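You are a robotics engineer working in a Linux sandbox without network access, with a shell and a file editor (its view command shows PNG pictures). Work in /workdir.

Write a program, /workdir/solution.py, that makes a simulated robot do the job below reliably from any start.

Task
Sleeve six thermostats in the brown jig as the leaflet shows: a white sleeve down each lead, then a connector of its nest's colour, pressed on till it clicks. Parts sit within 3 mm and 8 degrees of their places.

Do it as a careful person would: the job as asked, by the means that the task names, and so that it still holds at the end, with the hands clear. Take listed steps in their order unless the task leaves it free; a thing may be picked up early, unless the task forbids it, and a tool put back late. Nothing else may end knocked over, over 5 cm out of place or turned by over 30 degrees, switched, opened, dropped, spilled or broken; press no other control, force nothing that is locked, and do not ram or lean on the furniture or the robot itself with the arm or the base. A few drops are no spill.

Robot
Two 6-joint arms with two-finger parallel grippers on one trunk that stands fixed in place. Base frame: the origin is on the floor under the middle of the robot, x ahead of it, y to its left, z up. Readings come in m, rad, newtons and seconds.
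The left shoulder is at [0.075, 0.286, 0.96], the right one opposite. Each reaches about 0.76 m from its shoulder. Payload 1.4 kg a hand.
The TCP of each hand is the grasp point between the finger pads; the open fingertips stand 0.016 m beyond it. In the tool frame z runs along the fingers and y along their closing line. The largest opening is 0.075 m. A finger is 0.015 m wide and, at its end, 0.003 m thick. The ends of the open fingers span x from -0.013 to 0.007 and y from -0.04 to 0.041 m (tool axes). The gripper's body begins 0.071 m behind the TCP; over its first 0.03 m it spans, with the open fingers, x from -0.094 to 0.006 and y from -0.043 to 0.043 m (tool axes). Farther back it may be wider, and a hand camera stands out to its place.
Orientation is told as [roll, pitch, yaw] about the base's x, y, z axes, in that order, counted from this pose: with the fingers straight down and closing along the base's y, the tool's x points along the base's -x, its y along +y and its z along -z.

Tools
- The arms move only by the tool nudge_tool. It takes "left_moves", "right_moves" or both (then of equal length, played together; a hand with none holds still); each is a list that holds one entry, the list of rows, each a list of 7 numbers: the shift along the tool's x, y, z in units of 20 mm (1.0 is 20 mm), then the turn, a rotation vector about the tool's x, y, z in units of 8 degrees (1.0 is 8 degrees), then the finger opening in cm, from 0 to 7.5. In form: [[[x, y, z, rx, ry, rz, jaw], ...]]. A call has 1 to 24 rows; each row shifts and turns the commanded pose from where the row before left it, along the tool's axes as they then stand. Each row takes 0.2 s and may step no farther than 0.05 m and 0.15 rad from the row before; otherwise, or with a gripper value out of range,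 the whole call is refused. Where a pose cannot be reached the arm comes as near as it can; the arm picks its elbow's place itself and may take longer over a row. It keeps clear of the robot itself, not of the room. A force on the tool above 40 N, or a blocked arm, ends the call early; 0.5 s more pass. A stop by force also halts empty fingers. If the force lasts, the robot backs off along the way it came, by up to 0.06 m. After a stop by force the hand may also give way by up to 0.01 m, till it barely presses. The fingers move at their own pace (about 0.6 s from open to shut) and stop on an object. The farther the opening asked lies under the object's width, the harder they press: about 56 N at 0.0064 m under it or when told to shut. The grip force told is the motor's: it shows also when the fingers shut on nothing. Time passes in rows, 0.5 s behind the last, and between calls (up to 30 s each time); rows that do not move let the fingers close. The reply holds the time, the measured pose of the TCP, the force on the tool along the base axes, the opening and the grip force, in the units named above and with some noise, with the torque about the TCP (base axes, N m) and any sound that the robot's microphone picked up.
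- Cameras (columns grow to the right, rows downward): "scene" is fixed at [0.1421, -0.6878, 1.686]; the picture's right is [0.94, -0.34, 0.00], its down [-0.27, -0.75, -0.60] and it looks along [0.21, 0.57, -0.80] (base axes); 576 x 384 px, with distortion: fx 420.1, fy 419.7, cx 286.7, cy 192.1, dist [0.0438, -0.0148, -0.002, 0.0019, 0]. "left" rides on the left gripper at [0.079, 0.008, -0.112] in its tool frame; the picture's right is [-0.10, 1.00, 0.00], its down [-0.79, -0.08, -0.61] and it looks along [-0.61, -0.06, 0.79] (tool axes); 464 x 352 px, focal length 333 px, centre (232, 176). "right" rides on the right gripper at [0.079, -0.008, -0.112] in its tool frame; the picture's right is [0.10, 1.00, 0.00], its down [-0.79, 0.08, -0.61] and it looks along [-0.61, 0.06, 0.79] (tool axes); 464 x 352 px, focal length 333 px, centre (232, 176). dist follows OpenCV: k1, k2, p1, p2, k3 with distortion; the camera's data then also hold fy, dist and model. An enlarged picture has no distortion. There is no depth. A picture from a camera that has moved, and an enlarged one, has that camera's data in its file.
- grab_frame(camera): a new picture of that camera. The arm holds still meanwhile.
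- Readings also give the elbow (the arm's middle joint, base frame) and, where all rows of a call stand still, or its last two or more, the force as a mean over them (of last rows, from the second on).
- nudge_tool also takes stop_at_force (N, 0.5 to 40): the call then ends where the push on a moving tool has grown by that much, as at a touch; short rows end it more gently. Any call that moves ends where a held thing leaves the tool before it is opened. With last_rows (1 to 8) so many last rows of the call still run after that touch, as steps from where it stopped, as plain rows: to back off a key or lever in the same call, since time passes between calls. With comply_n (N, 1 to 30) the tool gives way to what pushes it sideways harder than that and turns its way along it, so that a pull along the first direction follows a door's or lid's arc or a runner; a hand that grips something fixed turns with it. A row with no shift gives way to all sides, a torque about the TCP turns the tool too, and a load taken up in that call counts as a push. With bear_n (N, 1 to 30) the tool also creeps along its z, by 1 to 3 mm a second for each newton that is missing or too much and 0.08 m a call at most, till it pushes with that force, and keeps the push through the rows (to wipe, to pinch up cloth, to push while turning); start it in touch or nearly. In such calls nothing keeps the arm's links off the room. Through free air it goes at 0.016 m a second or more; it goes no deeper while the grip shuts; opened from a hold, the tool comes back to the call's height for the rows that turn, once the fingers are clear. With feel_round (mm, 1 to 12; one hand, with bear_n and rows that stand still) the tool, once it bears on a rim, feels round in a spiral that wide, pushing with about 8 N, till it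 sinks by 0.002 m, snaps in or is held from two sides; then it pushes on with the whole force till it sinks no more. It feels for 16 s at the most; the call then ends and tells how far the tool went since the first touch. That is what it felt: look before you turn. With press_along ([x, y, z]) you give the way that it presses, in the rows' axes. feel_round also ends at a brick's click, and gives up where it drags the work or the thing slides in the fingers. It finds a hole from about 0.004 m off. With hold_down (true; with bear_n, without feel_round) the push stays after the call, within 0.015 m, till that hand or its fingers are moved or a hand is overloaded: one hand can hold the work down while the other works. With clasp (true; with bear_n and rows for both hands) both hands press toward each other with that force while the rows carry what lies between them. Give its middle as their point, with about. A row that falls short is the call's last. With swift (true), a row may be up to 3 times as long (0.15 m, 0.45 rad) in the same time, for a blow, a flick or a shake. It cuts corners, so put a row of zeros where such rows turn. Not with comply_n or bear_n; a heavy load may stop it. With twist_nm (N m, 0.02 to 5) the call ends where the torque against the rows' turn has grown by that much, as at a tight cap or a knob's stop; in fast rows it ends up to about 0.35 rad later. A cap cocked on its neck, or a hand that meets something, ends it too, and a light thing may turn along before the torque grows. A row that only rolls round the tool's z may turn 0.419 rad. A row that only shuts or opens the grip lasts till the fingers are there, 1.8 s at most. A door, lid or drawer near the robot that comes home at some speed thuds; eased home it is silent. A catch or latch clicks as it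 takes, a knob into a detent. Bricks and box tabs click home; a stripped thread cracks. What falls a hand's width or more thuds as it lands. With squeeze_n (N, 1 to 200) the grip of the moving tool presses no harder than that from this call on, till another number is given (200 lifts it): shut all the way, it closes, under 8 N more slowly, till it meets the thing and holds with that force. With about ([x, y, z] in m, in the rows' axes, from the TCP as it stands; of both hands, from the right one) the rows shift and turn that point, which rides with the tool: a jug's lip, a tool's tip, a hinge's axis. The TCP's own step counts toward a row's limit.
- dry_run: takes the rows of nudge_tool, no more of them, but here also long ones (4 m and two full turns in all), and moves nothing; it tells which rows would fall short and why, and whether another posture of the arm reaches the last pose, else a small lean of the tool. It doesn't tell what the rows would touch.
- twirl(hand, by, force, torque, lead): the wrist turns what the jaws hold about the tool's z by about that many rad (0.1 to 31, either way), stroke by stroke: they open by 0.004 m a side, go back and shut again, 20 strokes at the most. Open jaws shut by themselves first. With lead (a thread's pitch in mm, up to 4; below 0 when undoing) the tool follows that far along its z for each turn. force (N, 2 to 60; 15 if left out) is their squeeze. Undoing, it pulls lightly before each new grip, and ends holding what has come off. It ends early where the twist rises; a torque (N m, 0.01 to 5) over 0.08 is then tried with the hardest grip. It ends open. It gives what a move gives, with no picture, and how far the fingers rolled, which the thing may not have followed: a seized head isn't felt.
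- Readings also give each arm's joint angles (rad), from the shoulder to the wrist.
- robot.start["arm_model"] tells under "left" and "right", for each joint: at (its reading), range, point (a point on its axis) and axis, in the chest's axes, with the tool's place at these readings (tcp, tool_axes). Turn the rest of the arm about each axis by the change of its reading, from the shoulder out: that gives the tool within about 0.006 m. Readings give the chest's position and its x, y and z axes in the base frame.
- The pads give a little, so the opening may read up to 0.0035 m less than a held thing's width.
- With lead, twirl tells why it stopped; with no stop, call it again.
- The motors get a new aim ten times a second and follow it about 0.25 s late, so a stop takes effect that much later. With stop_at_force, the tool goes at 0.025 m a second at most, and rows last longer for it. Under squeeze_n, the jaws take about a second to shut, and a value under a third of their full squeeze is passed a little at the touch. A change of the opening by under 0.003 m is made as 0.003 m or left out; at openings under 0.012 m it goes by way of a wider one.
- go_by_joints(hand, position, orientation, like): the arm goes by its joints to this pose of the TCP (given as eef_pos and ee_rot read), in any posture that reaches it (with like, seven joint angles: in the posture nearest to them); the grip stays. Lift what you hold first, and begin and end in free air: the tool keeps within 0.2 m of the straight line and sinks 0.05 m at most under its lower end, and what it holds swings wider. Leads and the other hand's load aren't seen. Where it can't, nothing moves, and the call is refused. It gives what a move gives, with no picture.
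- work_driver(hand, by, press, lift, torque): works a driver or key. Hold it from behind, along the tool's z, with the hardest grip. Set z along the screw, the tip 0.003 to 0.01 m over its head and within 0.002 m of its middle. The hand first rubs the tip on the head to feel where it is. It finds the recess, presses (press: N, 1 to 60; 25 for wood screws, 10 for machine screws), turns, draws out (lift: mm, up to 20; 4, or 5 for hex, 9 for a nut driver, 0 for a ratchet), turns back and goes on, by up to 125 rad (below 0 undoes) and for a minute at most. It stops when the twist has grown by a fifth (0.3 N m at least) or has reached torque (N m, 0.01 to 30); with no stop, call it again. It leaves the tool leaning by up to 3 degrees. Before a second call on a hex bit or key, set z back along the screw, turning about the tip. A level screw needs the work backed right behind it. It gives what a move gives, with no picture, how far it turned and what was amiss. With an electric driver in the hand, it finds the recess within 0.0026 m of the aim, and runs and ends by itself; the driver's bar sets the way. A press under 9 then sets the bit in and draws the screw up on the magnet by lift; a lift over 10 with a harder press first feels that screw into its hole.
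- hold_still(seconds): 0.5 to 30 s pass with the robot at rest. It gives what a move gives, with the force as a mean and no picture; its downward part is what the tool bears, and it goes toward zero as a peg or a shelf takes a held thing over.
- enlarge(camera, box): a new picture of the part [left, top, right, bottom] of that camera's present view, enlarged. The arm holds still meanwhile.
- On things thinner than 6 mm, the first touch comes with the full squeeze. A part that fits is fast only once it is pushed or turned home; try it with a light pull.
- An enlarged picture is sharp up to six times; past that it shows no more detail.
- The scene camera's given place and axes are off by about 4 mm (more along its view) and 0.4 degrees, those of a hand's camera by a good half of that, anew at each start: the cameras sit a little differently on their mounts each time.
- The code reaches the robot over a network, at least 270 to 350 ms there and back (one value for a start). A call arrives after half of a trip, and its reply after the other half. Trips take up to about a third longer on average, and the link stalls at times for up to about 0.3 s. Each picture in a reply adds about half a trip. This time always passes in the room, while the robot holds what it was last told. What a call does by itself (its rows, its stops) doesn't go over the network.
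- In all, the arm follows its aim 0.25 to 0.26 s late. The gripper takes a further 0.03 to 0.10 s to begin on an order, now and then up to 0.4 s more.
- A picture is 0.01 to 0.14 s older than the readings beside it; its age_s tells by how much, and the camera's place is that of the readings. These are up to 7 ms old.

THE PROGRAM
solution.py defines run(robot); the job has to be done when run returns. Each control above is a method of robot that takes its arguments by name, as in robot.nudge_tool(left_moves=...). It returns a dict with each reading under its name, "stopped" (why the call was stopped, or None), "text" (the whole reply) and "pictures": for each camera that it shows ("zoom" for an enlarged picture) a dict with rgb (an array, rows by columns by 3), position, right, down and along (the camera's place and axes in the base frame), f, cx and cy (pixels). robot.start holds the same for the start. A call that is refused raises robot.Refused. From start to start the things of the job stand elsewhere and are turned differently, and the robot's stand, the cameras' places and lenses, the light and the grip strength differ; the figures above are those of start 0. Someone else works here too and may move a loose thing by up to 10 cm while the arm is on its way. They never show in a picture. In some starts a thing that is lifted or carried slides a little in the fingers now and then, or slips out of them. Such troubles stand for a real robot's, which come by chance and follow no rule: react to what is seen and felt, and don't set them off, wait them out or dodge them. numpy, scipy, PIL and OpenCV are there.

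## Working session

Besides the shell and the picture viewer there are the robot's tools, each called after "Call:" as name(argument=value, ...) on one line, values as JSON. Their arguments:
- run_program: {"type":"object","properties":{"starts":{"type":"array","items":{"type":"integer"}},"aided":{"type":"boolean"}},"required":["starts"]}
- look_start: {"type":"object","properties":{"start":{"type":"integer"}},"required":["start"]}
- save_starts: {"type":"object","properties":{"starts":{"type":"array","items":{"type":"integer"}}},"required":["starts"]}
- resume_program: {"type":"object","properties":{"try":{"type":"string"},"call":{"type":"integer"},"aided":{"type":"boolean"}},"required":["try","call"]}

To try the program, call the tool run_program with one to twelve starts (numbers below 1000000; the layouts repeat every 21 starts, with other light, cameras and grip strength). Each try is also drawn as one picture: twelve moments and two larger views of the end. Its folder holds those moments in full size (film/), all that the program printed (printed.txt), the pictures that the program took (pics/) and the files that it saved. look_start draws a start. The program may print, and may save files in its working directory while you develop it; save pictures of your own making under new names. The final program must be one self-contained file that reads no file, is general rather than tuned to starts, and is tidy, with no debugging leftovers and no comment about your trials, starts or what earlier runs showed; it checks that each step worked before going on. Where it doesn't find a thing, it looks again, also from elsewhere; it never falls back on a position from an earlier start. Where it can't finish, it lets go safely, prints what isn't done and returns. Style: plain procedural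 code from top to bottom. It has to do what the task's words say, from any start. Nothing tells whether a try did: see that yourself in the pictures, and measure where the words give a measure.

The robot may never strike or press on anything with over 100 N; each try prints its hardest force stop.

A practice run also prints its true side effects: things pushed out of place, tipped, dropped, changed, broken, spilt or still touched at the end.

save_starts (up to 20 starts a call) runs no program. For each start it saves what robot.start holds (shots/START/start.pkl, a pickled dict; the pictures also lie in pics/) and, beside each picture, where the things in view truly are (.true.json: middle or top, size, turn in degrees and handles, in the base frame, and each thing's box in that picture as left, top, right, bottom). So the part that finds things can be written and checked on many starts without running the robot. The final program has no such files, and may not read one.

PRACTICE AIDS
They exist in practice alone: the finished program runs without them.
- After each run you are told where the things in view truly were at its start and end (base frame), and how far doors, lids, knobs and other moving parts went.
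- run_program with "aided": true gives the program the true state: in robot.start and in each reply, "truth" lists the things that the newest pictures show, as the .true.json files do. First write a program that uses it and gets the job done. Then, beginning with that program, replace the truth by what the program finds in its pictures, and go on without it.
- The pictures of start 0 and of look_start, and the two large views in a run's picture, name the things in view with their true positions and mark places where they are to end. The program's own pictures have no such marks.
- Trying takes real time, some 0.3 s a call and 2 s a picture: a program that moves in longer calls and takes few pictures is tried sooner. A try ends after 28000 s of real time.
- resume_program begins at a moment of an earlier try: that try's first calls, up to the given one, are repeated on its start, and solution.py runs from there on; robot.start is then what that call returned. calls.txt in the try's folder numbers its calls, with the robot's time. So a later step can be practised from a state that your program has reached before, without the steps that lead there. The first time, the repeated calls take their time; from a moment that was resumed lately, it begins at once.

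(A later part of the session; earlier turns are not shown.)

```bash
cd /workdir && cat src/75_fit.py
```

```text
# ---------------------------------------------------------------- fitting the parts

# How far the joints give under a torque (rad per N m): at their motors, which the readings show, and beyond them.
MOTOR_GIVE = 1 / np.array([350, 350, 350, 13, 13, 13])
HIDDEN_GIVE = np.array([1.2, 1.2, 1.2, 5, 5, 5]) * 1e-3


def in_nest(nest, *kinds):
    return [part for part in world["parts"] if part.get("nest") == nest and (part["kind"] in kinds or not kinds)]


def post_watcher(part, nest, unlike):
    """Bring the free hand's camera to where it sees the work at a nest from the side, or else make way for the scene camera.

    Returns the watch: the arm whose camera it is (None for the scene camera) and its line of sight. None if no camera can see.
    """
    arm = arms[part["held"]]
    watcher, spot = other_arm(arm), work_spots(part["kind"], nest)[0]
    watcher["jaw"] = WATCHING_JAW
    for number, (_, pose) in zip(range(65), watch_poses(arm, part, nest, tool_pose(arm), unlike)):
        if np.sqrt(number) % 1 == 0 and find_way(watcher, pose):
            travel(watcher, *pose)
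            return dict(arm=watcher, sight=unit(spot - camera_of(watcher)["pose"][0]))
    park(watcher)
    if (np.isfinite(watching_cost(world["scene"][0], arm, part, nest, tool_pose(arm))[0])
            and not blocked(world["scene"][0], spot, balls_of(watcher, tool_pose(watcher), WATCHING_JAW)).any()):
        return dict(arm=None, sight=unit(spot - world["scene"][0]))
    return None


def measure_thermostat(arm, watch, part):
    """Find where the held thermostat is over the jig. Its lead can only tilt between the pads."""
    tool = tool_pose(arm)
    foot, axes = carried(tool, part["grip"])
    closing = tool[1][:, 1]
    part["frame"] = (foot, turn(np.cross(axes[:, 2], unit(axes[:, 2] - (axes[:, 2] @ closing) * closing))) @ axes)
    views = [look_closely(who, middle_of(part), 0.125) for who in [arm] + ([watch["arm"]] if watch else [])]
    views = [unhidden(view, part) for view in views if not view["arm"] or locate_camera(view, 1 * DEG)]
    tool = tool_pose(arm)
    part["frame"] = (placed(tool, part["grip"][0]), part["frame"][1])
    ways = freedom(5 * MM * np.eye(3), [0.03 * closing, 0.2 * UP])
    frame, quality = fit_part(views, part, ways, 5 * MM) if len(views) > 1 else (None, 0)
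    if quality < 0.7 and views:
        frame, quality = max((fit_part([view], part, across_sight(view, part), 5 * MM) for view in views), key=lambda fit: fit[1])
    log("  thermostat", [view["n"] for view in views], frame and (frame[0] - part["frame"][0]) / MM, frame and turn_of(frame[1] @ part["frame"][1].T) / DEG, quality) #dbg
    if quality < 0.55:
        raise Trouble("the thermostat in the hand could not be made out")
    part["frame"] = frame
    note_grip(arm, part, grip_of(tool, part))


def seat(arm, watch, part, nest):
    """Put the held thermostat into its nest."""
    foot, axes = nest_frame(nest)
    for _ in range(4):
        before = carried(tool_pose(arm), part["grip"])
        measure_thermostat(arm, watch, part)
        over = foot + 8 * MM * UP
        settle(arm, *tool_for((over, axes), part["grip"]), about=over, tries=4)
        if norm(flat(part["frame"][0] - before[0])) < 1.2 * MM and norm(flat(part["frame"][0] - foot)) < 4 * MM:
            break
    for radius in (2 * MM, 3 * MM, 0):
        lower(arm, part["grip"][0], foot, 14 * MM)
        if not radius or placed(tool_pose(arm), part["grip"][0])[2] < foot[2] + 1.5 * MM:
            break
        wiggle(arm, foot, radius, 2.5 * DEG)
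        ease_off(arm)
    ease_off(arm)
    measure_thermostat(arm, watch, part)
    off, spin = part["frame"][0] - foot, turn_of(part["frame"][1] @ axes.T)
    log("seated?", off / MM, spin / DEG) #dbg
    if norm(flat(off)) > 2.5 * MM or off[2] > 3 * MM or norm(spin) > 6 * DEG:
        raise Trouble("the thermostat did not go into its nest")


def find_sleeved_lead(view, sleeve_top, top):
    """How far a lead that comes out of a sleeve lies aside, and how clearly it shows. Either may be lost in its background."""
    side = across_view(view, top)

    def lead(near, reach):
        _, aside, clear = find_rod(view, sleeve_top + near * side + 1 * MM * UP, top + near * side, LEAD_RADIUS, reach, 0.5 * MM)
        return near + aside, clear

    def sleeve(near, reach):
        _, aside, clear = find_rod(view, sleeve_top + near * side - 30 * MM * UP, sleeve_top + near * side, SLEEVE_RADIUS, reach, 1 * MM)
        return near + aside, clear

    by_lead, by_sleeve = lead(0, 6 * MM), sleeve(0, 6 * MM)
    inner, outer = max((by_lead, sleeve(by_lead[0], 1 * MM)), (lead(by_sleeve[0], 1 * MM), by_sleeve),
                       key=lambda pair: pair[0][1] + pair[1][1])
    log("      sleeved", np.array(inner) / (MM, 1), np.array(outer) / (MM, 1)) #dbg
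    return inner if inner[1] > min(outer[1], 0.55) else outer


def lead_correction(view, kind, tip, foot):
    """The shift that puts a picture's camera right, told by where a lead shows in it under a part's foot."""
    top, ends = tip + (min(foot[2] - tip[2], 0) - 2 * MM) * UP, []
    if kind == "connector":
        ends.append((tip - (LEAD_TOP - SLEEVE_FOOT - SLEEVE_LENGTH) * UP, SLEEVE_RADIUS))
        aside, clear = find_sleeved_lead(view, ends[0][0], top)
    else:
        _, aside, clear = find_rod(view, top - 30 * MM * UP, top, LEAD_RADIUS, 6 * MM, 1 * MM)
    log("    lead", view["n"], aside / MM, clear) #dbg
    if clear < 0.45:
        raise Trouble("the lead does not show")
    shift = -aside * across_view(view, tip)
    if foot[2] - tip[2] > 1 * MM + CONNECTOR_RADIUS * np.tan(np.arcsin(unit(view["pose"][0] - tip)[2])) * (kind == "connector"):
        ends.append((tip - 0.8 * MM * UP, LEAD_RADIUS))
    for end, radius in ends:
        _, below, plain = find_end(shifted(view, shift), (end, turn([np.pi, 0, 0])), radius, 8 * MM, (0.9 * MM, 6 * MM))
        log("      end", radius / MM, below / MM, plain) #dbg
        if plain > 0.45:
            return shift + below * UP
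    return shift


def shifted(view, shift):
    return dict(view, pose=(view["pose"][0] + shift, view["pose"][1]))


def measure_over(arm, watch, part, tip, reach):
    """Find by two cameras where the held sleeve or connector is, as measured from a lead. Returns by how much it was off."""
    frame, kind = carried(tool_pose(arm), part["grip"]), part["kind"]
    axis = frame[1][:, 2]
    radius, length = (SLEEVE_RADIUS, 22 * MM) if kind == "sleeve" else (CONNECTOR_RADIUS, 7 * MM)
    views = [look_closely(who, (tip + frame[0]) / 2 - 5 * MM * UP, 0.1) for who in (arm, watch["arm"])]
    if "shift" not in watch:
        watch["shift"] = lead_correction(views[1], kind, tip, frame[0])
    ways, misses, leans = [], [], []
    for view in (shifted(views[0], lead_correction(views[0], kind, tip, frame[0])), shifted(views[1], watch["shift"])):
        side = across_view(view, tip)
        beside, above, quality = find_end(view, frame, radius, min(length, 8 * MM), (reach, (2 if kind == "sleeve" else 1.3) * reach))
        foot, lean = frame[0] + beside * side + above * axis, 0
        if kind == "sleeve" or view["arm"] is not arm:
            low, high, clear = find_rod(view, foot + 0.5 * MM * axis, foot + length * axis, radius, 2 * MM, 0.25 * length)
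            if clear > 0.5:
                beside, lean = beside + low, (high - low) / length
        log("  over", view["n"], "part", beside / MM, above / MM, lean / DEG, quality) #dbg
        if quality < (0.55 + 0.15 * ramp(abs(lean), 4 * DEG, 10 * DEG) if kind == "sleeve" else 0.5):
            raise Trouble("the end of the %s does not show" % kind)
        upward = np.cross(unit(tip - view["pose"][0]), side)
        ways += [side, 0.1 * upward]
        misses += [beside, 0.1 * above * (upward @ axis)]
        leans += [lean if kind == "sleeve" else np.clip(lean * ramp(abs(lean), 0.5 * DEG, 4 * DEG), -6 * DEG, 6 * DEG), 0]
    shift = np.linalg.lstsq(ways, misses, rcond=None)[0]
    spin = np.cross(axis, np.linalg.lstsq(ways, leans, rcond=None)[0])
    part["frame"] = (frame[0] + shift, turn(spin) @ frame[1])
    note_grip(arm, part, grip_of(tool_pose(arm), part))
    log("  foot", (part["frame"][0] - tip) / MM, part["frame"][1][:2, 2] / DEG) #dbg
    return norm(flat(shift))


def upright_over(arm, part, foot):
    """The tool pose near the present one in which the held part stands upright at foot."""
    frame = carried(tool_pose(arm), part["grip"])
    return tool_for((foot, turn(np.cross(frame[1][:, 2], UP)) @ frame[1]), part["grip"])


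def start_on_lead(arm, watch, part, tip, depth):
    """Bring the held part's lower end over a lead's tip and down onto it."""
    if watch is None:
        raise Trouble("no second camera can see the lead")
    over = tip + 4 * MM * UP
    for number in range(5):
        surprise = measure_over(arm, watch, part, tip, (4 if number else 9) * MM)
        settle(arm, *upright_over(arm, part, over), 0.6 * MM, about=over, tries=4)
        if number and surprise < 1.3 * MM:
            break
    else:
        raise Trouble("the cameras do not agree on where the %s is" % part["kind"])
    lower(arm, part["grip"][0], tip, placed(tool_pose(arm), part["grip"][0])[2] - tip[2] + depth)
    measure_over(arm, watch, part, tip, 5 * MM)
    off = part["frame"][0] - tip
    log("on lead?", off / MM) #dbg
    if norm(flat(off)) > dict(sleeve=2.5, connector=4)[part["kind"]] * MM or off[2] > dict(sleeve=-3.5, connector=-1)[part["kind"]] * MM:
        raise Trouble("the %s did not go onto the lead" % part["kind"])


def thread(arm, watch, part, nest):
    """Slide the held sleeve down a lead, as far as the hand can go."""
    tip = lead_tip(nest)
    start_on_lead(arm, watch, part, tip, 9 * MM)
    p, axes = tool_pose(arm)
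    drops = np.linspace(0, part["frame"][0][2] - fitted_frame("sleeve", nest)[0][2] - 4 * MM, 15)
    path = (p - drops[:, None] * UP, np.array([axes] * len(drops)))
    near, far = clearance(dict(arm, load=None), *path, 0.016, [part] + in_nest(nest))
    free = np.cumprod((near > 2 * MM) & (far > 3 * MM) & (joint_room(arm, *path) > 0.03)).sum()
    lower(arm, part["grip"][0], tip, max(drops[free - 1] if free else 0, 12 * MM), 7 * MM)


def give_under_push(arm, tool, point, give):
    """Shift of a point of the hand, and the hand's turn, by which the joints give when it pushes down with one newton."""
    basis = error_basis(arm, *tool)[:, :6]
    basis[:3] += np.cross(basis[3:].T, point - tool[0]).T
    return basis @ (give * -basis[2])


def pressing_cost(arm, tool, nest):
    """What speaks against pressing a connector home in this pose: the command has to lead the soft arm by far, and it can
    pass neither into the robot's body nor beyond a joint's stop."""
    give = give_under_push(arm, tool, lead_tip(nest), MOTOR_GIVE + HIDDEN_GIVE)
    aims = [moved_frame(tool, push * give, lead_tip(nest)) for push in (14, 20, 26)]
    middles, radii = arm_balls(arm, *stacked([reading_for(arm, *aim) for aim in aims]))
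    gaps = np.min([box_gap(middles, *box) - radii for box in ROBOT_BODY], (0, 2))
    softness = norm(give_under_push(arm, tool, tool[0], MOTOR_GIVE)[:3])
    return ((gaps < 0) | (joint_room(arm, *stacked(aims)) < 0)) @ (3, 2, 1) + 4 * ramp(softness, 3.2 * MM, 4.8 * MM)


def take_push_off(arm, unloaded):
    """Bring the command back to the hand after a press; the hand must not rise beyond this pose and draw the work along."""
    for pose in straight(arm["aim"], reading_for(arm, *unloaded), 0.008, 0.04):
        play(arm, [pose], 1)
        if tool_pose(arm)[0][2] > unloaded[0][2] + 1.5 * MM and arm["force"][2] < 3:
            log("  unloaded early", norm(arm["aim"][0] - arm["reading"][0]) / MM) #dbg
            arm["aim"] = arm["reading"]
            return


def press(arm, watch, part, nest):
    """Press the held connector down its lead till it clicks, keeping it straight as the arm gives."""
    tip = lead_tip(nest)
    foot, push, sunk, resting, clicked, on_the_tip = part["frame"][0], 3.0, 0.0, 0, False, False
    part["nest"] = nest
    hidden_before, strayed = give_under_push(arm, tool_pose(arm), foot, HIDDEN_GIVE) * push, np.zeros(3)
    while push < 36 and resting < 2 and norm(flat(foot - tip)) < 5 * MM and not (on_the_tip and push > 10):
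        frame = carried(tool_pose(arm), part["grip"])
        more = 1 if norm(flat(foot - tip)) > 3 * MM else 4 if arm["force"][2] < 20 else 3
        hidden_now = give_under_push(arm, tool_pose(arm), frame[0], HIDDEN_GIVE) * push - hidden_before
        axis = turn(-hidden_now[3:]) @ frame[1][:, 2]
        ahead = give_under_push(arm, tool_pose(arm), frame[0], MOTOR_GIVE + HIDDEN_GIVE) * more
        if norm(arm["aim"][0] + ahead[:3] - arm["reading"][0]) > 0.088:
            break
        reply = step(arm, ahead[:3] + flat(tip - frame[0] + hidden_now[:3] - strayed) - sunk * UP,
                     ahead[3:] + 0.7 * np.cross(axis, UP), frame[0], pace=0.004, rest=2)
        clicked = clicked or "snap" in reply["text"] or "click" in reply["text"]
        if reply["stopped"]:
            break
        push += more
        hidden_now = give_under_push(arm, tool_pose(arm), foot, HIDDEN_GIVE) * push - hidden_before
        guess = placed(tool_pose(arm), part["grip"][0]) - hidden_now[:3]
        guess, height, quality = flat(guess + strayed) + (foot[2] - 2 * MM) * UP, foot[2], 0
        if watch:
            view = shifted(look_closely(watch["arm"], tip - 5 * MM * UP, 0.1), watch["shift"])
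            beside, above, quality = find_end(view, (guess, np.eye(3)), CONNECTOR_RADIUS, 6 * MM, (3.5 * MM, 6 * MM))
            if quality > 0.45:
                strayed += beside * across_view(view, tip)
                guess, height = guess + beside * across_view(view, tip), guess[2] + above
        sunk, foot = max(foot[2] - height, 0), flat(guess) + height * UP
        on_the_tip = not clicked and quality > 0.45 and foot[2] > tip[2] - 3.2 * MM and push < 12
        resting += clicked or foot[2] < tip[2] - CONNECTOR_DEPTH + 1 * MM
        log("  press", world.get("shots"), push, (foot - tip) / MM, strayed / MM, quality, arm["force"], norm(arm["aim"][0] - arm["reading"][0]) / MM) #dbg
        if clicked and foot[2] < tip[2] - CONNECTOR_DEPTH + 1.5 * MM or "out of reach" in reply["text"]:
            break
    depth = max(tip[2] - foot[2], CONNECTOR_DEPTH if clicked or not watch else 0)
    take_push_off(arm, upright_over(arm, part, tip - (depth + 1 * MM) * UP))
    settle(arm, *upright_over(arm, part, flat(tip) + placed(tool_pose(arm), part["grip"][0])[2] * UP), 1.2 * MM, tries=3)
    if on_the_tip or not clicked and foot[2] < tip[2] - CONNECTOR_DEPTH - 4 * MM:
        del part["nest"]
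        raise Trouble("the connector is on the lead's tip or beside it")
    part["clicked"] = clicked


def fit(part, nests, costs):
    """Fit a held part at one of these nests and let it go."""
    arm, kind, grip, failures = arms[part["held"]], part["kind"], part["grip"], []
    while len(failures) < (8 if kind == "sleeve" else 4):
        move = plan_fitting(part, nests, costs, failures)
        if move is None:
            break
        nest, watch = move["nest"], None
        log("FIT", kind, nest, move["cost"], pitch_of(move["over"][1]) / DEG) #dbg
        try:
            travel(arm, *move["over"])
            world["doubted"].add(nest)
            watch = post_watcher(part, nest, [failure["watch"]["sight"] for failure in failures if failure["watch"]])
            if kind == "thermostat":
                seat(arm, watch, part, nest)
            elif kind == "sleeve":
                thread(arm, watch, part, nest)
            else:
                start_on_lead(arm, watch, part, lead_tip(nest), 6 * MM)
                press(arm, watch, part, nest)
        except Trouble as trouble:
            log("TROUBLE in fit:", trouble) #dbg
            if "nest" in part or arm["load"] is None:
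                raise
            failures.append(dict(move, watch=watch))
            step(arm, max(move["over"][0][2] - tool_pose(arm)[0][2], 0) * UP, pace=0.004, rest=1)
            note_grip(arm, part, grip)
        else:
            return leave_fitted(part, nest)
    raise Trouble("the %s could not be fitted" % kind)


def leave_fitted(part, nest):
    """Let go of a part that is in its nest or on its lead, and have it checked."""
    part.update(nest=nest, good=False)
    world["doubted"].add(nest)
    let_go(arms[part["held"]], part, fitted_frame(part["kind"], nest))


def press_again(part):
    """Take hold of a connector that is on its lead but not home, and press it anew."""
    part["fails"] += 1
    world["doubted"].add(part["nest"])
    move = choose_move(part, fitting_goals(part, [part["nest"]])[0], 0,
                       judge=lambda arm, pose, _: pressing_cost(arm, pose, part["nest"]))
    if move is None:
        raise Trouble("the connector cannot be reached on its lead")
    log("PRESS AGAIN", part["nest"], move["arm"]["side"]) #dbg
    go_and_look(move["arm"], middle_of(part), in_nest(part["nest"]), elevation=40 * DEG)
    grasp(part, move)
    press(move["arm"], None, part, part["nest"])
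    leave_fitted(part, part["nest"])


def as_it_should_be(view, part):
    """Whether a picture shows a fitted part in its place; None if it does not show it at all."""
    foot, axes = fitted_frame(part["kind"], part["nest"])
    if part["kind"] == "sleeve":
        sleeve, lead = (find_rod(view, foot + 8 * MM * UP, foot + 58 * MM * UP, radius, 3 * MM, 2 * MM)[2]
                        for radius in (SLEEVE_RADIUS, LEAD_RADIUS))
        log("  verify sleeve", view["n"], sleeve, lead) #dbg
        return sleeve > max(lead - 0.03, 0.5) or None
    ways = ON_LEVEL if part["kind"] == "thermostat" else freedom([5 * MM * across_view(view, foot), 8 * MM * UP])
    frame, quality = fit_part([unhidden(view, part)], dict(part, frame=(foot, axes)), ways, 6 * MM)
    log("  verify", part["kind"], view["n"], (frame[0] - foot) / MM, turn_of(frame[1] @ axes.T)[2] / DEG, quality, part.get("clicked")) #dbg
    if quality < 0.5:
        return None
    if part["kind"] == "thermostat":
        return norm(frame[0] - foot) < 2.8 * MM and norm(turn_of(frame[1] @ axes.T)) < 7 * DEG
    part["frame"] = (foot + (frame[0] - foot)[2] * UP, axes)
    return norm(flat(frame[0] - foot)) < 4 * MM and frame[0][2] - foot[2] < (4 if part.get("clicked") else 2.2) * MM


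def verify(nest):
    """Look at the part that was fitted last at a nest, from more sides if it does not look right, and note what is amiss."""
    part = max(in_nest(nest), key=lambda one: KINDS.index(one["kind"]))
    target, elevation = middle_of(part), (60 if part["kind"] == "thermostat" else 35) * DEG
    sights, verdicts = [], []
    while len(sights) < 3 and not any(verdicts):
        arm = best_eye(target, in_nest(nest), sights, elevation)
        go_and_look(arm, target, in_nest(nest), sights, elevation=elevation)
        view = look_closely(arm, target, 0.13)
        if part["kind"] == "thermostat":
            locate_camera(view, 1 * DEG)
        sights.append(unit(target - view["pose"][0]))
        verdicts.append(as_it_should_be(view, part))
    part["good"] = any(verdicts)
    log("VERIFIED" if part["good"] else "AMISS", part["kind"], nest, verdicts) #dbg
    if not part["good"] and part["kind"] == "thermostat":
        del part["nest"]
    elif all(verdict is None for verdict in verdicts):
        forget(part)
```

```bash
cd /workdir && cat runs/046_start3010/log.txt | cut -c1-700 && cat x8.py && ls runs/046_start3010 && tail -12 runs/046_start3010/calls.txt | cut -c1-300
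```

```text
1863.9 [('stiff-', [0.328, -0.358, 0.796], 0), ('stiff-', [0.463, -0.223, 0.796], 0), ('stiff-', [0.361, -0.325, 0.796], 0), ('stiff-', [0.395, -0.291, 0.796], 0), ('stiff-', [0.293, -0.392, 0.796], 0), ('stiff-', [0.429, -0.257, 0.796], 0)]
1870.2 reading [ 389.7 -232.6  792.2] aim [342.57 -71.93 889.65] true [ 389.77 -233.89  795.47] [-10.15  -2.04 -40.  ]
1873.1 reading [345.5 -84.3 770.1] aim [342.57 -71.93 889.65] true [347.22 -89.7  772.63] [-9.77 -3.31 -0.39]
1875.8 reading [341.4 -69.8 888.7] aim [341.35 -70.43 889.66] true [340.94 -73.99 890.47] [-0.34  0.01  0.27]
1877.2 reading [341.8 -71.9 884.4] aim [342.54 -71.9  882.8 ] true [341.32 -76.11 886.17] [ 0.16 -0.04  0.07]
1877.2 [('stiff-', [0.328, -0.358, 0.796], 0), ('stiff-', [0.463, -0.223, 0.796], 0), ('stiff-', [0.361, -0.325, 0.796], 0), ('stiff-', [0.364, -0.261, 0.755], 95), ('stiff-', [0.293, -0.392, 0.796], 0), ('stiff-', [0.463, -0.216, 0.76], 96)]
def run(robot):
    R='/workdir/runs/045_start3010/'
    L=lambda n:pickle.load(open(R+'v%03d.pkl'%n,'rb'))
    restore(robot,R+'end.pkl',R+'start.pkl')
    v=L(279);world.update(v['world']);arms['right'].update(v['arm']);arms['left'].update(parked=0.9,jaw=0.05,load=None);take_readings(robot.start)
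    for q in arms.values():q['hemmed_in']=0;q['aim']=q['reading']
    real=world['robot'].r.nudge_tool
    def job():
        def see():
            look_closely(None,world['jig'][0],0.45);log([(t['name'][:6],t['centre'],t['tilt']) for t in seen('thermostat')])
        see()
        arm=arms['right'];arm['jaw']=0.03;g=L(280)['arm']
        global take_readings
        old=take_readings
        def tr(reply):
            old(reply);log('reading',arm['reading'][0]/MM,'aim',arm['aim'][0]/MM,'true',tool_pose(arm)[0]/MM,turn_of(arm['reading'][1]@arm['aim'][1].T)/DEG)
        take_readings=tr
        travel(arm,*true_pose(g,g['reading']))
        see()
    guarded(robot,job)
calls.txt
end.pkl
film
film.png
log.txt
pics
printed.txt
solution.py
v280.pkl
v281.pkl
1075 1857.4 s nudge_tool
1076 1858.9 s nudge_tool
1077 1860.2 s nudge_tool
1078 1861.4 s nudge_tool
1079 1862.7 s nudge_tool
1080 1863.9 s nudge_tool
1081 1864.3 s enlarge
1082 1870.2 s nudge_tool
1083 1873.1 s nudge_tool
1084 1875.8 s nudge_tool
1085 1877.2 s nudge_tool
1086 1877.6 s enlarge
```

```bash
cd /workdir && cat src/00_head.py src/10_geom.py src/20_kin.py && cat t43.py
```

```text
"""Sleeve six thermostats in the brown jig.

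The thermostats go into the nests, then a sleeve down each lead, then a connector of the
nest's colour onto each lead. Lengths are in metres. Places are told in a frame that is
tied to the jig as the scene camera sees it; the arms' readings are corrected to that frame.
"""
import pickle, time, traceback #dbg
import cv2
import numpy as np
from scipy import ndimage
from scipy.spatial.transform import Rotation

MM = 0.001
DEG = np.pi / 180
UP = np.array([0.0, 0.0, 1.0])
TOOL_DOWN = np.diag([-1.0, 1.0, -1.0])
SIDES = ("right", "left")
COLOURS = ("red", "yellow", "blue")
KINDS = ("thermostat", "sleeve", "connector")

TABLE = 0.74
JIG_TOP = TABLE + 14 * MM
NEST_FLOOR = TABLE + 9 * MM
HOLDER_TOP = TABLE + 20 * MM
HOLE_DEPTH = 16 * MM
NEST_Y = (2.5 - np.arange(6)) * 48 * MM
HOLDER_SLEEVES = np.array([(x, y, 0) for x in (22, 66) for y in (42, 0, -42)]) * MM
HOLDER_HOLES = np.array([(x, y, 0) for x in (-24, -66) for y in (42, 0, -42)]) * MM

# What is known of the room and of the two arms; filled in by run.
world = {}
arms = {}


class Trouble(Exception):
    """A step did not work out and may be tried anew."""
def log(*a): #dbg
    print("%6.1f" % world.get("clock", 0), *[np.round(x, 2) if isinstance(x, (float, np.ndarray)) else x for x in a], flush=True) #dbg


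# ---------------------------------------------------------------- geometry

def norm(v):
    return np.linalg.norm(v, axis=-1)


def unit(v):
    return v / np.maximum(norm(v), 1e-12)[..., None]


def dot(a, b):
    return np.sum(a * b, axis=-1)


def flat(v):
    return v * np.array([1.0, 1.0, 0.0])


def turn(vector):
    return Rotation.from_rotvec(vector).as_matrix()


def turn_of(matrix):
    return Rotation.from_matrix(matrix).as_rotvec()


def yawed(angle):
    return turn(np.multiply.outer(angle, UP))


def heading(v):
    return np.arctan2(v[..., 1], v[..., 0])


def wrap(angle):
    return (angle + np.pi) % (2 * np.pi) - np.pi


def tool_axes(yaw, pitch):
    """Tool axes with the fingers leaning by pitch from straight down toward the heading yaw."""
    return yawed(yaw) @ turn(np.multiply.outer(pitch, [0.0, -1.0, 0.0])) @ TOOL_DOWN


def placed(frame, points):
    """Points of a frame (origin, axes) in the coordinates that the frame is told in."""
    return frame[0] + np.asarray(points) @ frame[1].T


def local(frame, points):
    return (np.asarray(points) - frame[0]) @ frame[1]


def jacobian(function, x, step=1e-5):
    value = function(x)
    return value, np.stack([(function(x + e) - value) / step for e in np.eye(len(x)) * step], -1)


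def combinations(*choices):
    return [values.ravel() for values in np.meshgrid(*choices, indexing="ij")]


# ---------------------------------------------------------------- kinematics

def new_arm(side, start):
    model = start["arm_model"][side]
    moving = [0, 1, 3, 4, 5, 6]
    chest = np.array(start["chest position"])
    points = np.array(model["point"])[moving] + chest
    axes = unit(np.array(model["axis"])[moving])
    tcp = np.array(model["tcp"]) + chest
    frame = Rotation.from_matrix(np.array(model["tool_axes"]).T).as_matrix()
    wrist = points[4] + axes[4] * dot(points[5] - points[4], axes[4])
    arm = dict(side=side, base=flat(points[0]) + UP * points[1][2], wrist=frame.T @ (wrist - tcp),
               links=(norm(flat(points[1] - points[0])), norm(points[2] - points[1]),
                      norm(points[3] - points[2]), norm(wrist - points[3])),
               jaw=0.075, load=None, errors=np.zeros(len(ERROR_SPREAD)), sightings=[], slack=0.0, parked=0, parking=False,
               hemmed_in=0, shift=np.zeros(3), white=np.ones(3))
    across = np.cross(UP, unit(flat(wrist - arm["base"])))
    senses = np.sign(dot(axes, np.array([UP, across, across, across, np.cross(wrist - points[3], across), frame[:, 2]])))
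    limits = (np.array(model["range"])[moving] - np.array(model["at"])[moving][:, None]) * senses[:, None]
    arm["limits"] = np.sort(limits + posture(arm, tcp, frame)[0][:, None], axis=1)
    # With the hand turned square to the arm, two joints line up and the wrist swings wildly.
    arm["limits"][4] = arm["limits"][4].clip(-80 * DEG, 80 * DEG)
    camera = start["pictures"][side]
    lens = frame.T @ np.stack([camera["right"], camera["down"], camera["along"]], 1)
    arm["mount"] = (local((tcp, frame), camera["position"]), Rotation.from_matrix(lens).as_matrix())
    return arm


def posture(arm, p, axes):
    """Joint angles for tool poses, how far each is beyond the arm's length, and where the joints lie."""
    reach, upper, fore, link = arm["links"]
    wrist = p + axes @ arm["wrist"]
    out = unit(flat(wrist - arm["base"]))
    across = np.cross(UP, out)
    z = axes[..., 2]
    ahead = unit(z - dot(z, across)[..., None] * across)
    knuckle = wrist - link * ahead
    shoulder = arm["base"] + reach * out
    u, v = dot(knuckle - shoulder, out), (knuckle - shoulder)[..., 2]
    bend = np.arccos(np.clip((u * u + v * v - upper ** 2 - fore ** 2) / (2 * upper * fore), -1, 1))
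    lift = np.arctan2(u, v) - np.arctan2(fore * np.sin(bend), upper + fore * np.cos(bend))
    pitch = np.arctan2(dot(ahead, out), ahead[..., 2]) % (2 * np.pi) - lift - bend
    pivot = np.cross(ahead, across)
    roll = np.arctan2(dot(np.cross(axes[..., 0], pivot), z), -dot(pivot, axes[..., 0]))
    angles = np.stack([heading(out), lift, bend, pitch, np.arcsin(np.clip(dot(z, across), -1, 1)), roll], -1)
    elbow = shoulder + upper * (np.sin(lift)[..., None] * out + np.cos(lift)[..., None] * UP)
    joints = dict(shoulder=shoulder, elbow=elbow, knuckle=knuckle, wrist=wrist, across=across, pivot=pivot)
    return angles, np.hypot(u, v) - upper - fore, joints


def pose_at(arm, angles):
    reach, upper, fore, link = arm["links"]
    swing, lift, bend, pitch, side, roll = angles
    out = np.array([np.cos(swing), np.sin(swing), 0.0])
    across = np.cross(UP, out)
    along = [np.sin(a) * out + np.cos(a) * UP for a in np.cumsum([lift, bend, pitch])]
    z = np.cos(side) * along[2] + np.sin(side) * across
    x = turn(z * roll) @ np.cross(across, along[2])
    axes = np.stack([x, np.cross(z, x), z], 1)
    wrist = arm["base"] + reach * out + upper * along[0] + fore * along[1] + link * along[2]
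    return wrist - axes @ arm["wrist"], axes


def joint_room(arm, p, axes):
    """Angle that is left to the nearest joint stop in true poses; below zero out of reach."""
    angles, beyond, _ = posture(arm, p - arm["errors"][FOOT_SHIFT], axes)
    angles = angles - arm["errors"][JOINT_OFFSETS]
    room = np.minimum(angles - arm["limits"][:, 0], arm["limits"][:, 1] - angles).min(-1)
    return np.minimum(room, -beyond * 12)
exec(open('/workdir/core.py').read())
np.set_printoptions(linewidth=250,suppress=True,precision=1)
R='runs/045_start3010/'
def L(n):return pickle.load(open(R+'v%03d.pkl'%n,'rb'))
def report_path(arm,poses,name):
    p,ax=stacked(poses)
    out=[]
    for n in (0,1,2):
        parts=world['parts'];boxes=world['boxes'];world['parts']=in_nest(n)
        f=finger_balls(arm['jaw']);
        if arm['load'] is not None:f=np.vstack([f,arm['load']])
        tips=p[:,None]+f[:,:3]@ax.transpose(0,2,1);m,r=arm_balls(arm,p,ax)
        pts=np.concatenate([tips,m],1);rad=np.r_[f[:,3],r]
        g=np.min([rod_gap(pts,*rod) for q in in_nest(n) for rod in rods_of(q)],0)-rad
        i,j=np.unravel_index(g.argmin(),g.shape);out.append('n%d %.0fmm@%d/%d ball %d'%(n,g.min()/MM,i,len(p),j-len(f)))
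        world['parts']=parts
    print(name,out,'room',(joint_room(arm,p,ax).min()/DEG).round(1))
def fake_follow(arm,poses,within):
    dense=[tool_pose(arm)]
    for q in poses:dense+=straight(dense[-1],q,0.005,0.02)
    report_path(arm,dense,'%s rows %d'%(arm['side'],len(poses)))
    if SHOW:
        for q in [tool_pose(arm)]+poses:print('    ',q[0]/MM,posture(arm,*q)[0]/DEG,'low %.0f'%(lowest_point(arm,*q)[0]/MM))
    arm['reading']=arm['aim']=reading_for(arm,*poses[-1])
follow=fake_follow;SHOW=False
def state(n,other):
    v=L(n);world.update(v['world']);arms[v['arm']['side']]=dict(v['arm'])
    if other:o=L(other)['arm'];arms[o['side']]=dict(o)
def toolat(n):
    v=L(n);return true_pose(v['arm'],v['arm']['reading'])
state(264,262);print('left watch',tool_pose(arms['left'])[0]/MM);report_path(arms['left'],[tool_pose(arms['left'])],'left still')
for n in (265,267,269,271,273):
    try:
        if L(n)['arm']['side']=='right':print(n);travel(arms['right'],*toolat(n))
    except Trouble as e:print(e)
left=arms['left'];state(274,0);part=[q for q in world['parts'] if q.get('held')][0]
move=choose_move(part,bench_goals(part,nests_for(part)),0.02);print('aside',move['frame'][0]/MM)
p,ax=tool_for(move['frame'],part['grip']);travel(arms['right'],p+12*MM*UP,ax)
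r=arms['right'];state(275,0);arms['right']['reading']=r['reading'];print(275);travel(arms['right'],*toolat(275))
state(279,0);print(280);SHOW=True;travel(arms["right"],*toolat(280));SHOW=False
state(281,0);print(282);travel(arms['right'],*toolat(282))
state(283,0);print(284);travel(arms['right'],*toolat(284))
arms['left']['jaw']=0.05;print(285);travel(arms['left'],*toolat(285))
```

```bash
cd /workdir && awk '$1+0>=1800 && $1+0<=1900' runs/045_start3010/log.txt | cut -c1-330 | head -70; echo ----; cat runs/046_start3010/printed.txt | cut -c1-400 | head -20; echo ---; cat x1.py | head -120
```

```text
1821.0    lower [-0.65 -0.04  4.5 ] 0.49 [-1.8 -0.1  1.7]
1822.2    lower [0.17 0.07 1.32] -0.71 [0.4 0.9 0.2]
1823.5    lower [0.28 0.09 0.49] 0.49 [0.1 0.1 1.6]
1824.8    lower [-0.04  0.42 -0.4 ] 1.49 [-1.6 -2.6 10.3]
1842.8   either [276] connector [0.91 0.92] [0.91 1.05]
1842.8 examined connector yellow [ 146.28 -539.35  744.5 ] -55.65 -0.0 0.92
1842.8 TAKE connector yellow right cost 4.14 pitch -37.5 grip [14.07  2.99 23.41] 14.0
1855.2 off goal right [ 0.65 -2.35 -3.95] [-1.04 -0.29  0.23]
1855.2   either [279] connector [0.99 0.95] [1.06 0.96]
1855.2   line up 279 [0.33 0.64 0.1 ] 0.99
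1861.4    lower [-1.65  4.92 12.07] 29.84 [  5.3 -15.8  31.3]
1862.7    lower [-1.34  4.47 12.16] 31.44 [  5.4 -14.6  29.7]
1863.9    lower [-0.99  3.4  12.75] 33.54 [  4.9 -14.4  31.7]
1863.9   touch [-1.31 -2.61 13.75]
1863.9 TROUBLE: the fingers came down on top of the connector
1877.2   either [281] connector [0.93 0.9 ] [1.08 0.9 ]
1877.2 examined connector blue [ 265.67 -105.6   744.5 ] 29.17 0.0 0.93
1877.2 TAKE connector blue right cost 0.44 pitch -30.0 grip [-12.86   0.    22.  ] 20.0
1887.9   either [282] connector [0.93 0.92] [1.08 0.92]
1887.9   line up 282 [0.07 0.1  0.01] 0.93
1892.7    lower [ 0.41 -0.14  3.97] 2.97 [-0.6 -1.   3. ]
1893.9    lower [ 0.31 -0.23  3.77] 4.27 [-0.7 -2.1  5.2]
1895.2    lower [ 0.19 -0.29  3.57] 5.57 [-0.1 -1.8  7. ]
1896.5    lower [ 0.21 -0.49  3.38] 6.87 [0.5 0.2 8.9]
1896.5   touch [ 0.02 -0.11  4.38]
----
cpu 1 nests [3, 3, 3, 2, 3, 2] good 16 troubles 0 lost 0 amiss 0 clock 1877 aside 0
---
import sys
def checkpoint(name):
    dump(name+'.pkl');world['robot'].hold_still(seconds=0.5);log('CHECKPOINT',name)
real_run=run
def guarded(robot,f):
    np.set_printoptions(linewidth=250,suppress=True,precision=2)
    out=sys.stdout;sys.stdout=open('log.txt','w')
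    try:f()
    except Exception:
        traceback.print_exc(file=sys.stdout);print('EXC',traceback.format_exc().splitlines()[-1],file=out)
    sys.stdout.flush()
    t=open('log.txt').read()
    print('cpu %.0f'%time.process_time(),'nests',[len(in_nest(n)) for n in range(6)],'good',sum(bool(p.get('good')) for p in world['parts']),'troubles',t.count('TROUBLE'),'lost',t.count('LOST'),'amiss',t.count('AMISS'),'clock %.0f'%world['clock'],'aside',t.count('ASIDE'),file=out)
    dump('end.pkl')
def run(robot):
    pickle.dump(robot.start,open('start.pkl','wb'))
    guarded(robot,lambda:real_run(Wrap(robot,robot.start)))
```

```bash
cd /workdir && cat src/70_handle.py; cat x0.py
```

```text
# ---------------------------------------------------------------- handling

RODS = dict(thermostat=[((0, 0, 9), (0, 0, 93), 2.5), ((-11, 4.5, 4.5), (11, 4.5, 4.5), 4.5), ((-11, -4.5, 4.5), (11, -4.5, 4.5), 4.5)],
            sleeve=[((0, 0, 2), (0, 0, 64), 2.5)],
            connector=[((0, 0, 3.5), (0, 0, 16), 4.5), ((0, 0, 16), (0, 0, 24), 2.2)])


def rods_of(part):
    return [(*placed(part["frame"], np.array([a, b]) * MM), radius * MM) for a, b, radius in RODS[part["kind"]]]


def grip_of(tool, part):
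    """A part's frame as the tool has it. A round part is taken to have its x on the side to which the fingers point."""
    inverse = np.swapaxes(tool[1], -1, -2)
    axes = inverse @ part["frame"][1]
    if part["kind"] != "thermostat":
        y = unit(np.cross(axes[..., 2], (1e-3, 0, 1)))
        axes = np.stack([np.cross(y, axes[..., 2]), y, axes[..., 2]], -1)
    return dot((part["frame"][0] - tool[0])[..., None, :], inverse), axes


def tool_for(frame, grip):
    axes = frame[1] @ np.swapaxes(grip[1], -1, -2)
    return frame[0] - dot(axes, grip[0][..., None, :]), axes


def carried(tool, grip):
    return placed(tool, grip[0]), tool[1] @ grip[1]


def note_grip(arm, part, grip):
    part["held"], part["grip"] = arm["side"], grip
    arm["load"] = np.array([(*point, radius) for a, b, radius in rods_of(dict(part, frame=grip))
                            for point in np.linspace(a, b, int(norm(b - a) / (4 * MM)) + 2)])


def settle(arm, p, axes, within=0.5 * MM, about=None, tries=6):
    """Bring the hand exactly to a nearby pose, against the friction of the joints."""
    about = p if about is None else about
    for _ in range(tries):
        here = tool_pose(arm)
        spin = turn_of(axes @ here[1].T)
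        point = placed(here, local((p, axes), about))
        if norm(about - point) < within and norm(spin) < 0.7 * DEG:
            return True
        gain = 0.9 if norm(about - point) > 3 * MM else 0.6
        if step(arm, gain * (about - point), gain * spin * (norm(spin) > 0.5 * DEG), point, rest=1)["stopped"]:
            raise Trouble("the %s hand met something" % arm["side"])
    return False


def lower(arm, point, goal, drop, pace=1.5 * MM):
    """Lower the hand by drop, keeping a point of it over the goal. Tells whether it came to bear on something.

    A soft posture shows that by lagging behind its command, a stiff one by the force.
    """
    first, lag, forces = placed(tool_pose(arm), point)[2], np.inf, [max(arm["force"][2], 2)]
    for _ in range(int(drop / pace) + 8):
        here = placed(tool_pose(arm), point)
        if first - here[2] > drop - 0.4 * MM:
            return False
        down = min(pace, max(drop - first + here[2], 1 * MM))
        if step(arm, 0.5 * flat(goal - here) - down * UP, rest=1)["stopped"]:
            return True
        behind = arm["reading"][0][2] - arm["aim"][0][2]
        log("   lower", (placed(tool_pose(arm), point) - goal) / MM, behind / MM, arm["force"]) #dbg
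        if behind > max(lag, 0.5 * MM) + 3 * MM or arm["force"][2] > max(np.median(forces), 2) + 7:
            return True
        lag = min(lag, behind)
        forces.append(arm["force"][2])
    return True


def ease_off(arm):
    """Take most of the push out of a hand that bears on something."""
    step(arm, arm["reading"][0] - arm["aim"][0], rest=1)


def wiggle(arm, about, radius, twist):
    """Stir the commanded pose round in a spiral that opens and closes again."""
    p, axes = arm["aim"]
    lever = tool_pose(arm)[0] - about
    poses = []
    for i in range(1, 23):
        size = min(i / 8, 1, (22 - i) / 6)
        spin = yawed(size * twist * np.sin(i * 0.6))
        poses.append((p + size * radius * yawed(i * 0.95)[:, 0] + spin @ lever - lever, spin @ axes))
    return play(arm, poses, 1)


def in_own_view(arm, point):
    return in_picture(camera_of(arm), project(camera_of(arm), point), 25)


def line_up(arm, part, grip, above):
    """Look at a part from just before the grasp and bring the fingers exactly round it."""
    kind, along = part["kind"], 0 if stands(part) else 2
    for _ in range(3):
        before, quality = part["frame"], 0
        if shows_colour(part) and in_own_view(arm, middle_of(part)):
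            view = look_closely(arm, middle_of(part), 0.075)
            frame, quality, margin = fit_either_way([unhidden(view, part)], part, across_sight(view, part), 5 * MM)
            if frame[1][:, along] @ before[1][:, along] < 0 and (margin < 0.03 or quality < 0.8) or frame[1][2, 2] < -0.7:
                frame = reversed_frame(dict(part, frame=frame))
            if kind == "thermostat" and frame[0][2] < before[0][2]:
                # The fingers must not come down on the case, so it is taken to be nearer rather than lower.
                sight = middle_of(part) - view["pose"][0]
                frame = (frame[0] + sight * (before[0][2] - frame[0][2]) / sight[2], frame[1])
        if quality < 0.55 and kind != "connector":
            spot, axis = placed(before, local(before, tool_for(before, grip)[0])[2] * UP), before[1][:, 2]
            view = look_closely(arm, spot, 0.07)
            radius = SLEEVE_RADIUS if kind == "sleeve" else LEAD_RADIUS
            toward_camera = axis if not stands(part) and grip[1][0, 2] > 0 else -axis
            _, aside, quality = find_rod(view, spot + 20 * MM * toward_camera, spot, radius, 7 * MM, 2 * MM)
            frame = (before[0] + aside * across_view(view, spot, -toward_camera), before[1])
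        log("  line up", world.get("shots"), (frame[0] - before[0]) / MM if quality else "", quality) #dbg
        if quality < 0.5 and kind == "connector" and out_of_sight(camera_of(arm)["pose"][0], part).any():
            frame = before
        elif quality < 0.5:
            raise Trouble("the %s is not between the fingers" % kind)
        part["frame"] = frame
        if frame[1][:, along] @ before[1][:, along] < np.cos(20 * DEG):
            raise Trouble("the %s lies otherwise than was thought" % kind)
        p, axes = tool_for(frame, grip)
        off = norm(flat(p - tool_pose(arm)[0]))
        settle(arm, p + above * UP, axes, (0.5 if "hole" in part else 0.8) * MM, tries=5 if "hole" in part else 3)
        if off < 3.5 * MM:
            return


def grasp(part, move):
    """Close a hand on a part as planned."""
    arm, grip, (p, axes) = move["arm"], move["grip"], move["pose"]
    part.update(frame=carried((p, axes), grip), tried=part.get("tried", []) + [axes], examined=None)
    arm["jaw"] = move["opening"]
    to_floor = p[2] - floor_under(p + 13 * MM * axes[:, 2]) - tip_depth(axes, move["opening"])
    travel(arm, p + (0 if stands(part) else 14 * MM) * UP, axes)
    line_up(arm, part, grip, 0 if stands(part) else 5 * MM)
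    if not stands(part):
        p, axes = tool_for(part["frame"], grip)
        if lower(arm, np.zeros(3), p, tool_pose(arm)[0][2] - p[2] + (5 * MM if to_floor < 2 * MM else 0)):
            # What the fingertips have touched tells how far along the line of sight the part truly is.
            sight = unit(middle_of(part) - camera_of(arm)["pose"][0])
            higher = tool_pose(arm)[0][2] + 0.5 * MM - p[2] + to_floor
            shift = flat(sight) * higher * sight[2] / (0.25 + sight[2] ** 2) + higher * UP
            log("  touch", shift / MM) #dbg
            if higher > 6 * MM:
                raise Trouble("the fingers came down on top of the %s" % part["kind"])
            part["frame"] = (part["frame"][0] + shift, part["frame"][1])
            ease_off(arm)
            settle(arm, p + shift + 0.3 * MM * UP, axes, 1 * MM, tries=2)
    set_jaw(arm, 0)
    log("shut", part["kind"], arm["opening"] / MM) #dbg
    if not move["width"] - PAD_GIVE < arm["opening"] < move["width"] + 1.5 * MM:
        set_jaw(arm, move["opening"])
        raise Trouble("the fingers did not close on the %s" % part["kind"])
    tool = tool_pose(arm)
    between = placed(part["frame"], local(part["frame"], tool[0])[2] * UP if move["width"] < CONNECTOR_LENGTH else 13 * MM * UP)
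    part["frame"] = (part["frame"][0] - local(tool, between)[1] * tool[1][:, 1], part["frame"][1])
    arm["width"], part["origin"] = move["width"], part["frame"]
    note_grip(arm, part, grip_of(tool, part))


def lift(arm, part):
    """Lift a grasped part a little, and see that it has come along and how it sits in the fingers."""
    step(arm, 0.025 * UP, pace=0.004, rest=1)
    lifted = dict(part, frame=carried(tool_pose(arm), part["grip"]))
    if shows_colour(part) and in_own_view(arm, middle_of(lifted)):
        view = unhidden(look_closely(arm, middle_of(lifted), 0.09), part)
        frame, quality = fit_part([view], lifted, across_sight(view, lifted))
        log("  held", view["n"], (frame[0] - lifted["frame"][0]) / MM, quality) #dbg
        if quality > (0.6 if norm(frame[0] - lifted["frame"][0]) < 3 * MM else 0.7):
            part["frame"] = frame
            note_grip(arm, part, grip_of(tool_pose(arm), part))
        elif part["kind"] == "thermostat" and fit_part([view], part, across_sight(view, part), 5 * MM)[1] > 0.65:
            step(arm, -0.022 * UP, pace=0.004, rest=1)
            let_go(arm, part, part["frame"])
            raise Trouble("the thermostat did not come along")


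def let_go(arm, part, frame):
    """Open the fingers as wide as the things round them allow, and rise."""
    part.update(held=None, frame=frame, examined=None, detail=0, stuck=0)
    part.pop("hole", None)
    arm["load"] = None
    p, axes = tool_pose(arm)
    rising = (p + np.outer((3, 15, 35, 60), MM * UP), np.array([axes] * 4))
    set_jaw(arm, max(arm["width"] + np.array([8, 14, 22, 32]) * MM,
                     key=lambda opening: np.minimum(clearance(arm, *rising, opening)[0], 0.012).min() - 0.02 * opening))
    up = way_up(arm, tool_pose(arm), CRUISE)
    if up and way_is_free(arm, up, True):
        follow(arm, up[1:], 10 * MM)


def set_down(arm, part, frame):
    """Put a held part on the bench in this frame."""
    p, axes = tool_for(frame, part["grip"])
    travel(arm, p + 12 * MM * UP, axes)
    settle(arm, p + 6 * MM * UP, axes, 1.2 * MM, tries=3)
    if lower(arm, part["grip"][0], frame[0], 15 * MM, 2 * MM):
        ease_off(arm)
    let_go(arm, part, frame)
def setup(robot):
    np.set_printoptions(linewidth=250,suppress=True,precision=2)
    world.update(robot=robot,boxes=[((np.zeros(3),np.eye(3)),(-0.15,-0.43,0.78),(0.165,0.43,0.895))],parts=[])
    for side in SIDES: arms[side]=new_arm(side,robot.start)
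    take_readings(robot.start)
    for a in arms.values():a['aim']=a['reading']
    v=new_view(robot.start['pictures']['scene'],np.ones(3));world['scene']=v['pose'];world['white']=white_balance(v['rgb'])
    for a in arms.values():
        a['white']=white_balance(robot.start['pictures'][a['side']]['rgb'])
        travel(a,*pose_at(a,[0,-0.1,1.3,0.7,0,0]));calibrate_camera(a)
        park(a)
    v=look(None);x=find_jig(v)
    world['jig']=level_frame(x,JIG_TOP)
    v=look(None,world['jig'][0],2.5);x,q=fit_level(v,JIG_EDGES,x,JIG_TOP,(8,4,2,2));log('jig',x*1000,q)
    world['jig']=level_frame(x,JIG_TOP);world['colours']=[COLOURS[i] for i in dot_colours(v).argmax(1)]
    v=look(None,placed(world['jig'],(0,-0.2,0)),2);h=find_holder(v)
    world['holder']=level_frame(h,HOLDER_TOP)
    v=look(None,world['holder'][0],4);h,q=fit_level(v,HOLDER_EDGES,h,HOLDER_TOP,(8,4,2,2));world['holder']=level_frame(h,HOLDER_TOP)
    world['boxes']+=[(world['jig'],(-0.032,-0.156,-0.02),(0.024,0.156,0)),(world['holder'],(-0.084,-0.062,-0.02),(0.084,0.062,0.0)),((placed(world['jig'],(0.17,0,-0.014)),world['jig'][1]@turn(np.array([0,0.52,0]))),(0,-0.25,0),(0.3,0.9,0.31))]
    rng=np.random.default_rng(1)
    for a in arms.values():
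        n=0
        for k in range(3000):
            R=tool_axes(rng.uniform(-2.5,2.5),rng.uniform(-0.2,0.9));T=placed(world['jig'],(0,rng.uniform(-0.1,0.1),0))
            d=R@a['mount'][1]@unit(np.array([rng.uniform(-0.2,0.2),-0.27,1]));p=T-d*rng.uniform(0.2,0.32)-R@a['mount'][0]
            if joint_room(a,p,R)<0.1 or lowest_point(a,p,R)[0]<0.865 or min(clearance(a,p,R,0.075))[0]<0.02:continue
            try:travel(a,p,R)
            except Trouble as e:log(e);continue
            v=look(a);ok=locate_camera(v,7*DEG if n==0 else 3*DEG)
            n+=1
            if n==3:break
        park(a)
def dump(name):
    pickle.dump(({k:v for k,v in world.items() if k!='robot'},arms),open(name,'wb'))
class Wrap:
    def __init__(s,robot,start): s.r=robot;s.start=start;s.n=0
    def __getattr__(s,k):
        f=getattr(s.r,k)
        if k=='Refused':return f
        def g(**kw):
            r=f(**kw);s.last=r
            odd=[l[:200] for l in r['text'].splitlines() if not l.startswith(('left_','right_','chest','truth','clock','left j','right j','taken','stops so')) and 'of its own' not in l]
            if odd:log('   TEXT',k,odd)
            return r
        return g
def restore(robot,name,start):
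    np.set_printoptions(linewidth=250,suppress=True,precision=2)
    w,a=pickle.load(open(name,'rb'));world.update(w);arms.update(a)
    for q in arms.values():q['parked']=q['parked'] or 0;q['parking']=False
    world['robot']=Wrap(robot,pickle.load(open(start,'rb')));take_readings(robot.start)
def seen(name=''):
    return [t for t in world['robot'].last.get('truth',[]) if name in t['name']]
def view_pose(a,T,dist,yaw,pitch,up=0.0):
    R=tool_axes(yaw,pitch);d=R@a['mount'][1]@unit(np.array([0,-up,1]));return T-d*dist-R@a['mount'][0],R
def show(name=''):
    log(*['\n   %s %s yaw %s tilt %s z %s'%(t['name'][-12:],t['centre'],t['yaw'],t['tilt'],t['foot_top_z']) for t in seen(name)])

def parts5():
    o=np.array([-0.0045,-0.001,0]);P=[]
    for x,y,yaw in ((0.478,0.196,160),(0.632,0.037,178),(0.585,0.182,124),(0.432,-0.044,-168),(0.692,0.234,-1),(0.402,0.019,-120)):
        P.append(dict(kind='thermostat',colour='yellow',frame=(np.array([x,y,0.74])+o,yawed(yaw*DEG))))
    for h in HOLDER_SLEEVES:P.append(dict(kind='sleeve',frame=(placed(world['holder'],h-16*MM*UP),np.eye(3))))
    for c,p,yaw in (('red',(0.486,-0.074,0.753),-153),('blue',(0.369,-0.328,0.745),162),('yellow',(0.508,-0.117,0.759),48),('blue',(0.503,-0.274,0.745),178),('red',(0.373,-0.223,0.745),-81),('yellow',(0.423,-0.244,0.745),-45)):
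        R=yawed(yaw*DEG)@turn(np.array([0,np.pi/2,0]));P.append(dict(kind='connector',colour=c,frame=(np.array(p)+o-0.013*R[:,2],R)))
    world['parts']=P;return P
def say(r,a):
    log(r['stopped'],'tcp',tool_pose(a)[0]*1000,'F',a['force'],'open',a['opening']*1000,r[a['side']+'_gripper_force'],'lag',(a['aim'][0]-a['reading'][0])*1000,[l[:300] for l in r['text'].splitlines() if not l.startswith(('left_','right_','chest','clock','truth','left j','right j','taken')) and 'of its own' not in l])

def near(name,p,d=0.04):
    T=world['robot'].grab_frame(camera='scene').get('truth',[])
    log(*['%s %s yaw %s tilt %s z %s'%(t['name'][-12:],t['centre'],t['yaw'],t['tilt'],t['foot_top_z']) for t in T if name in t['name'] and norm(flat(np.array(t['centre'])-p))<d])
```

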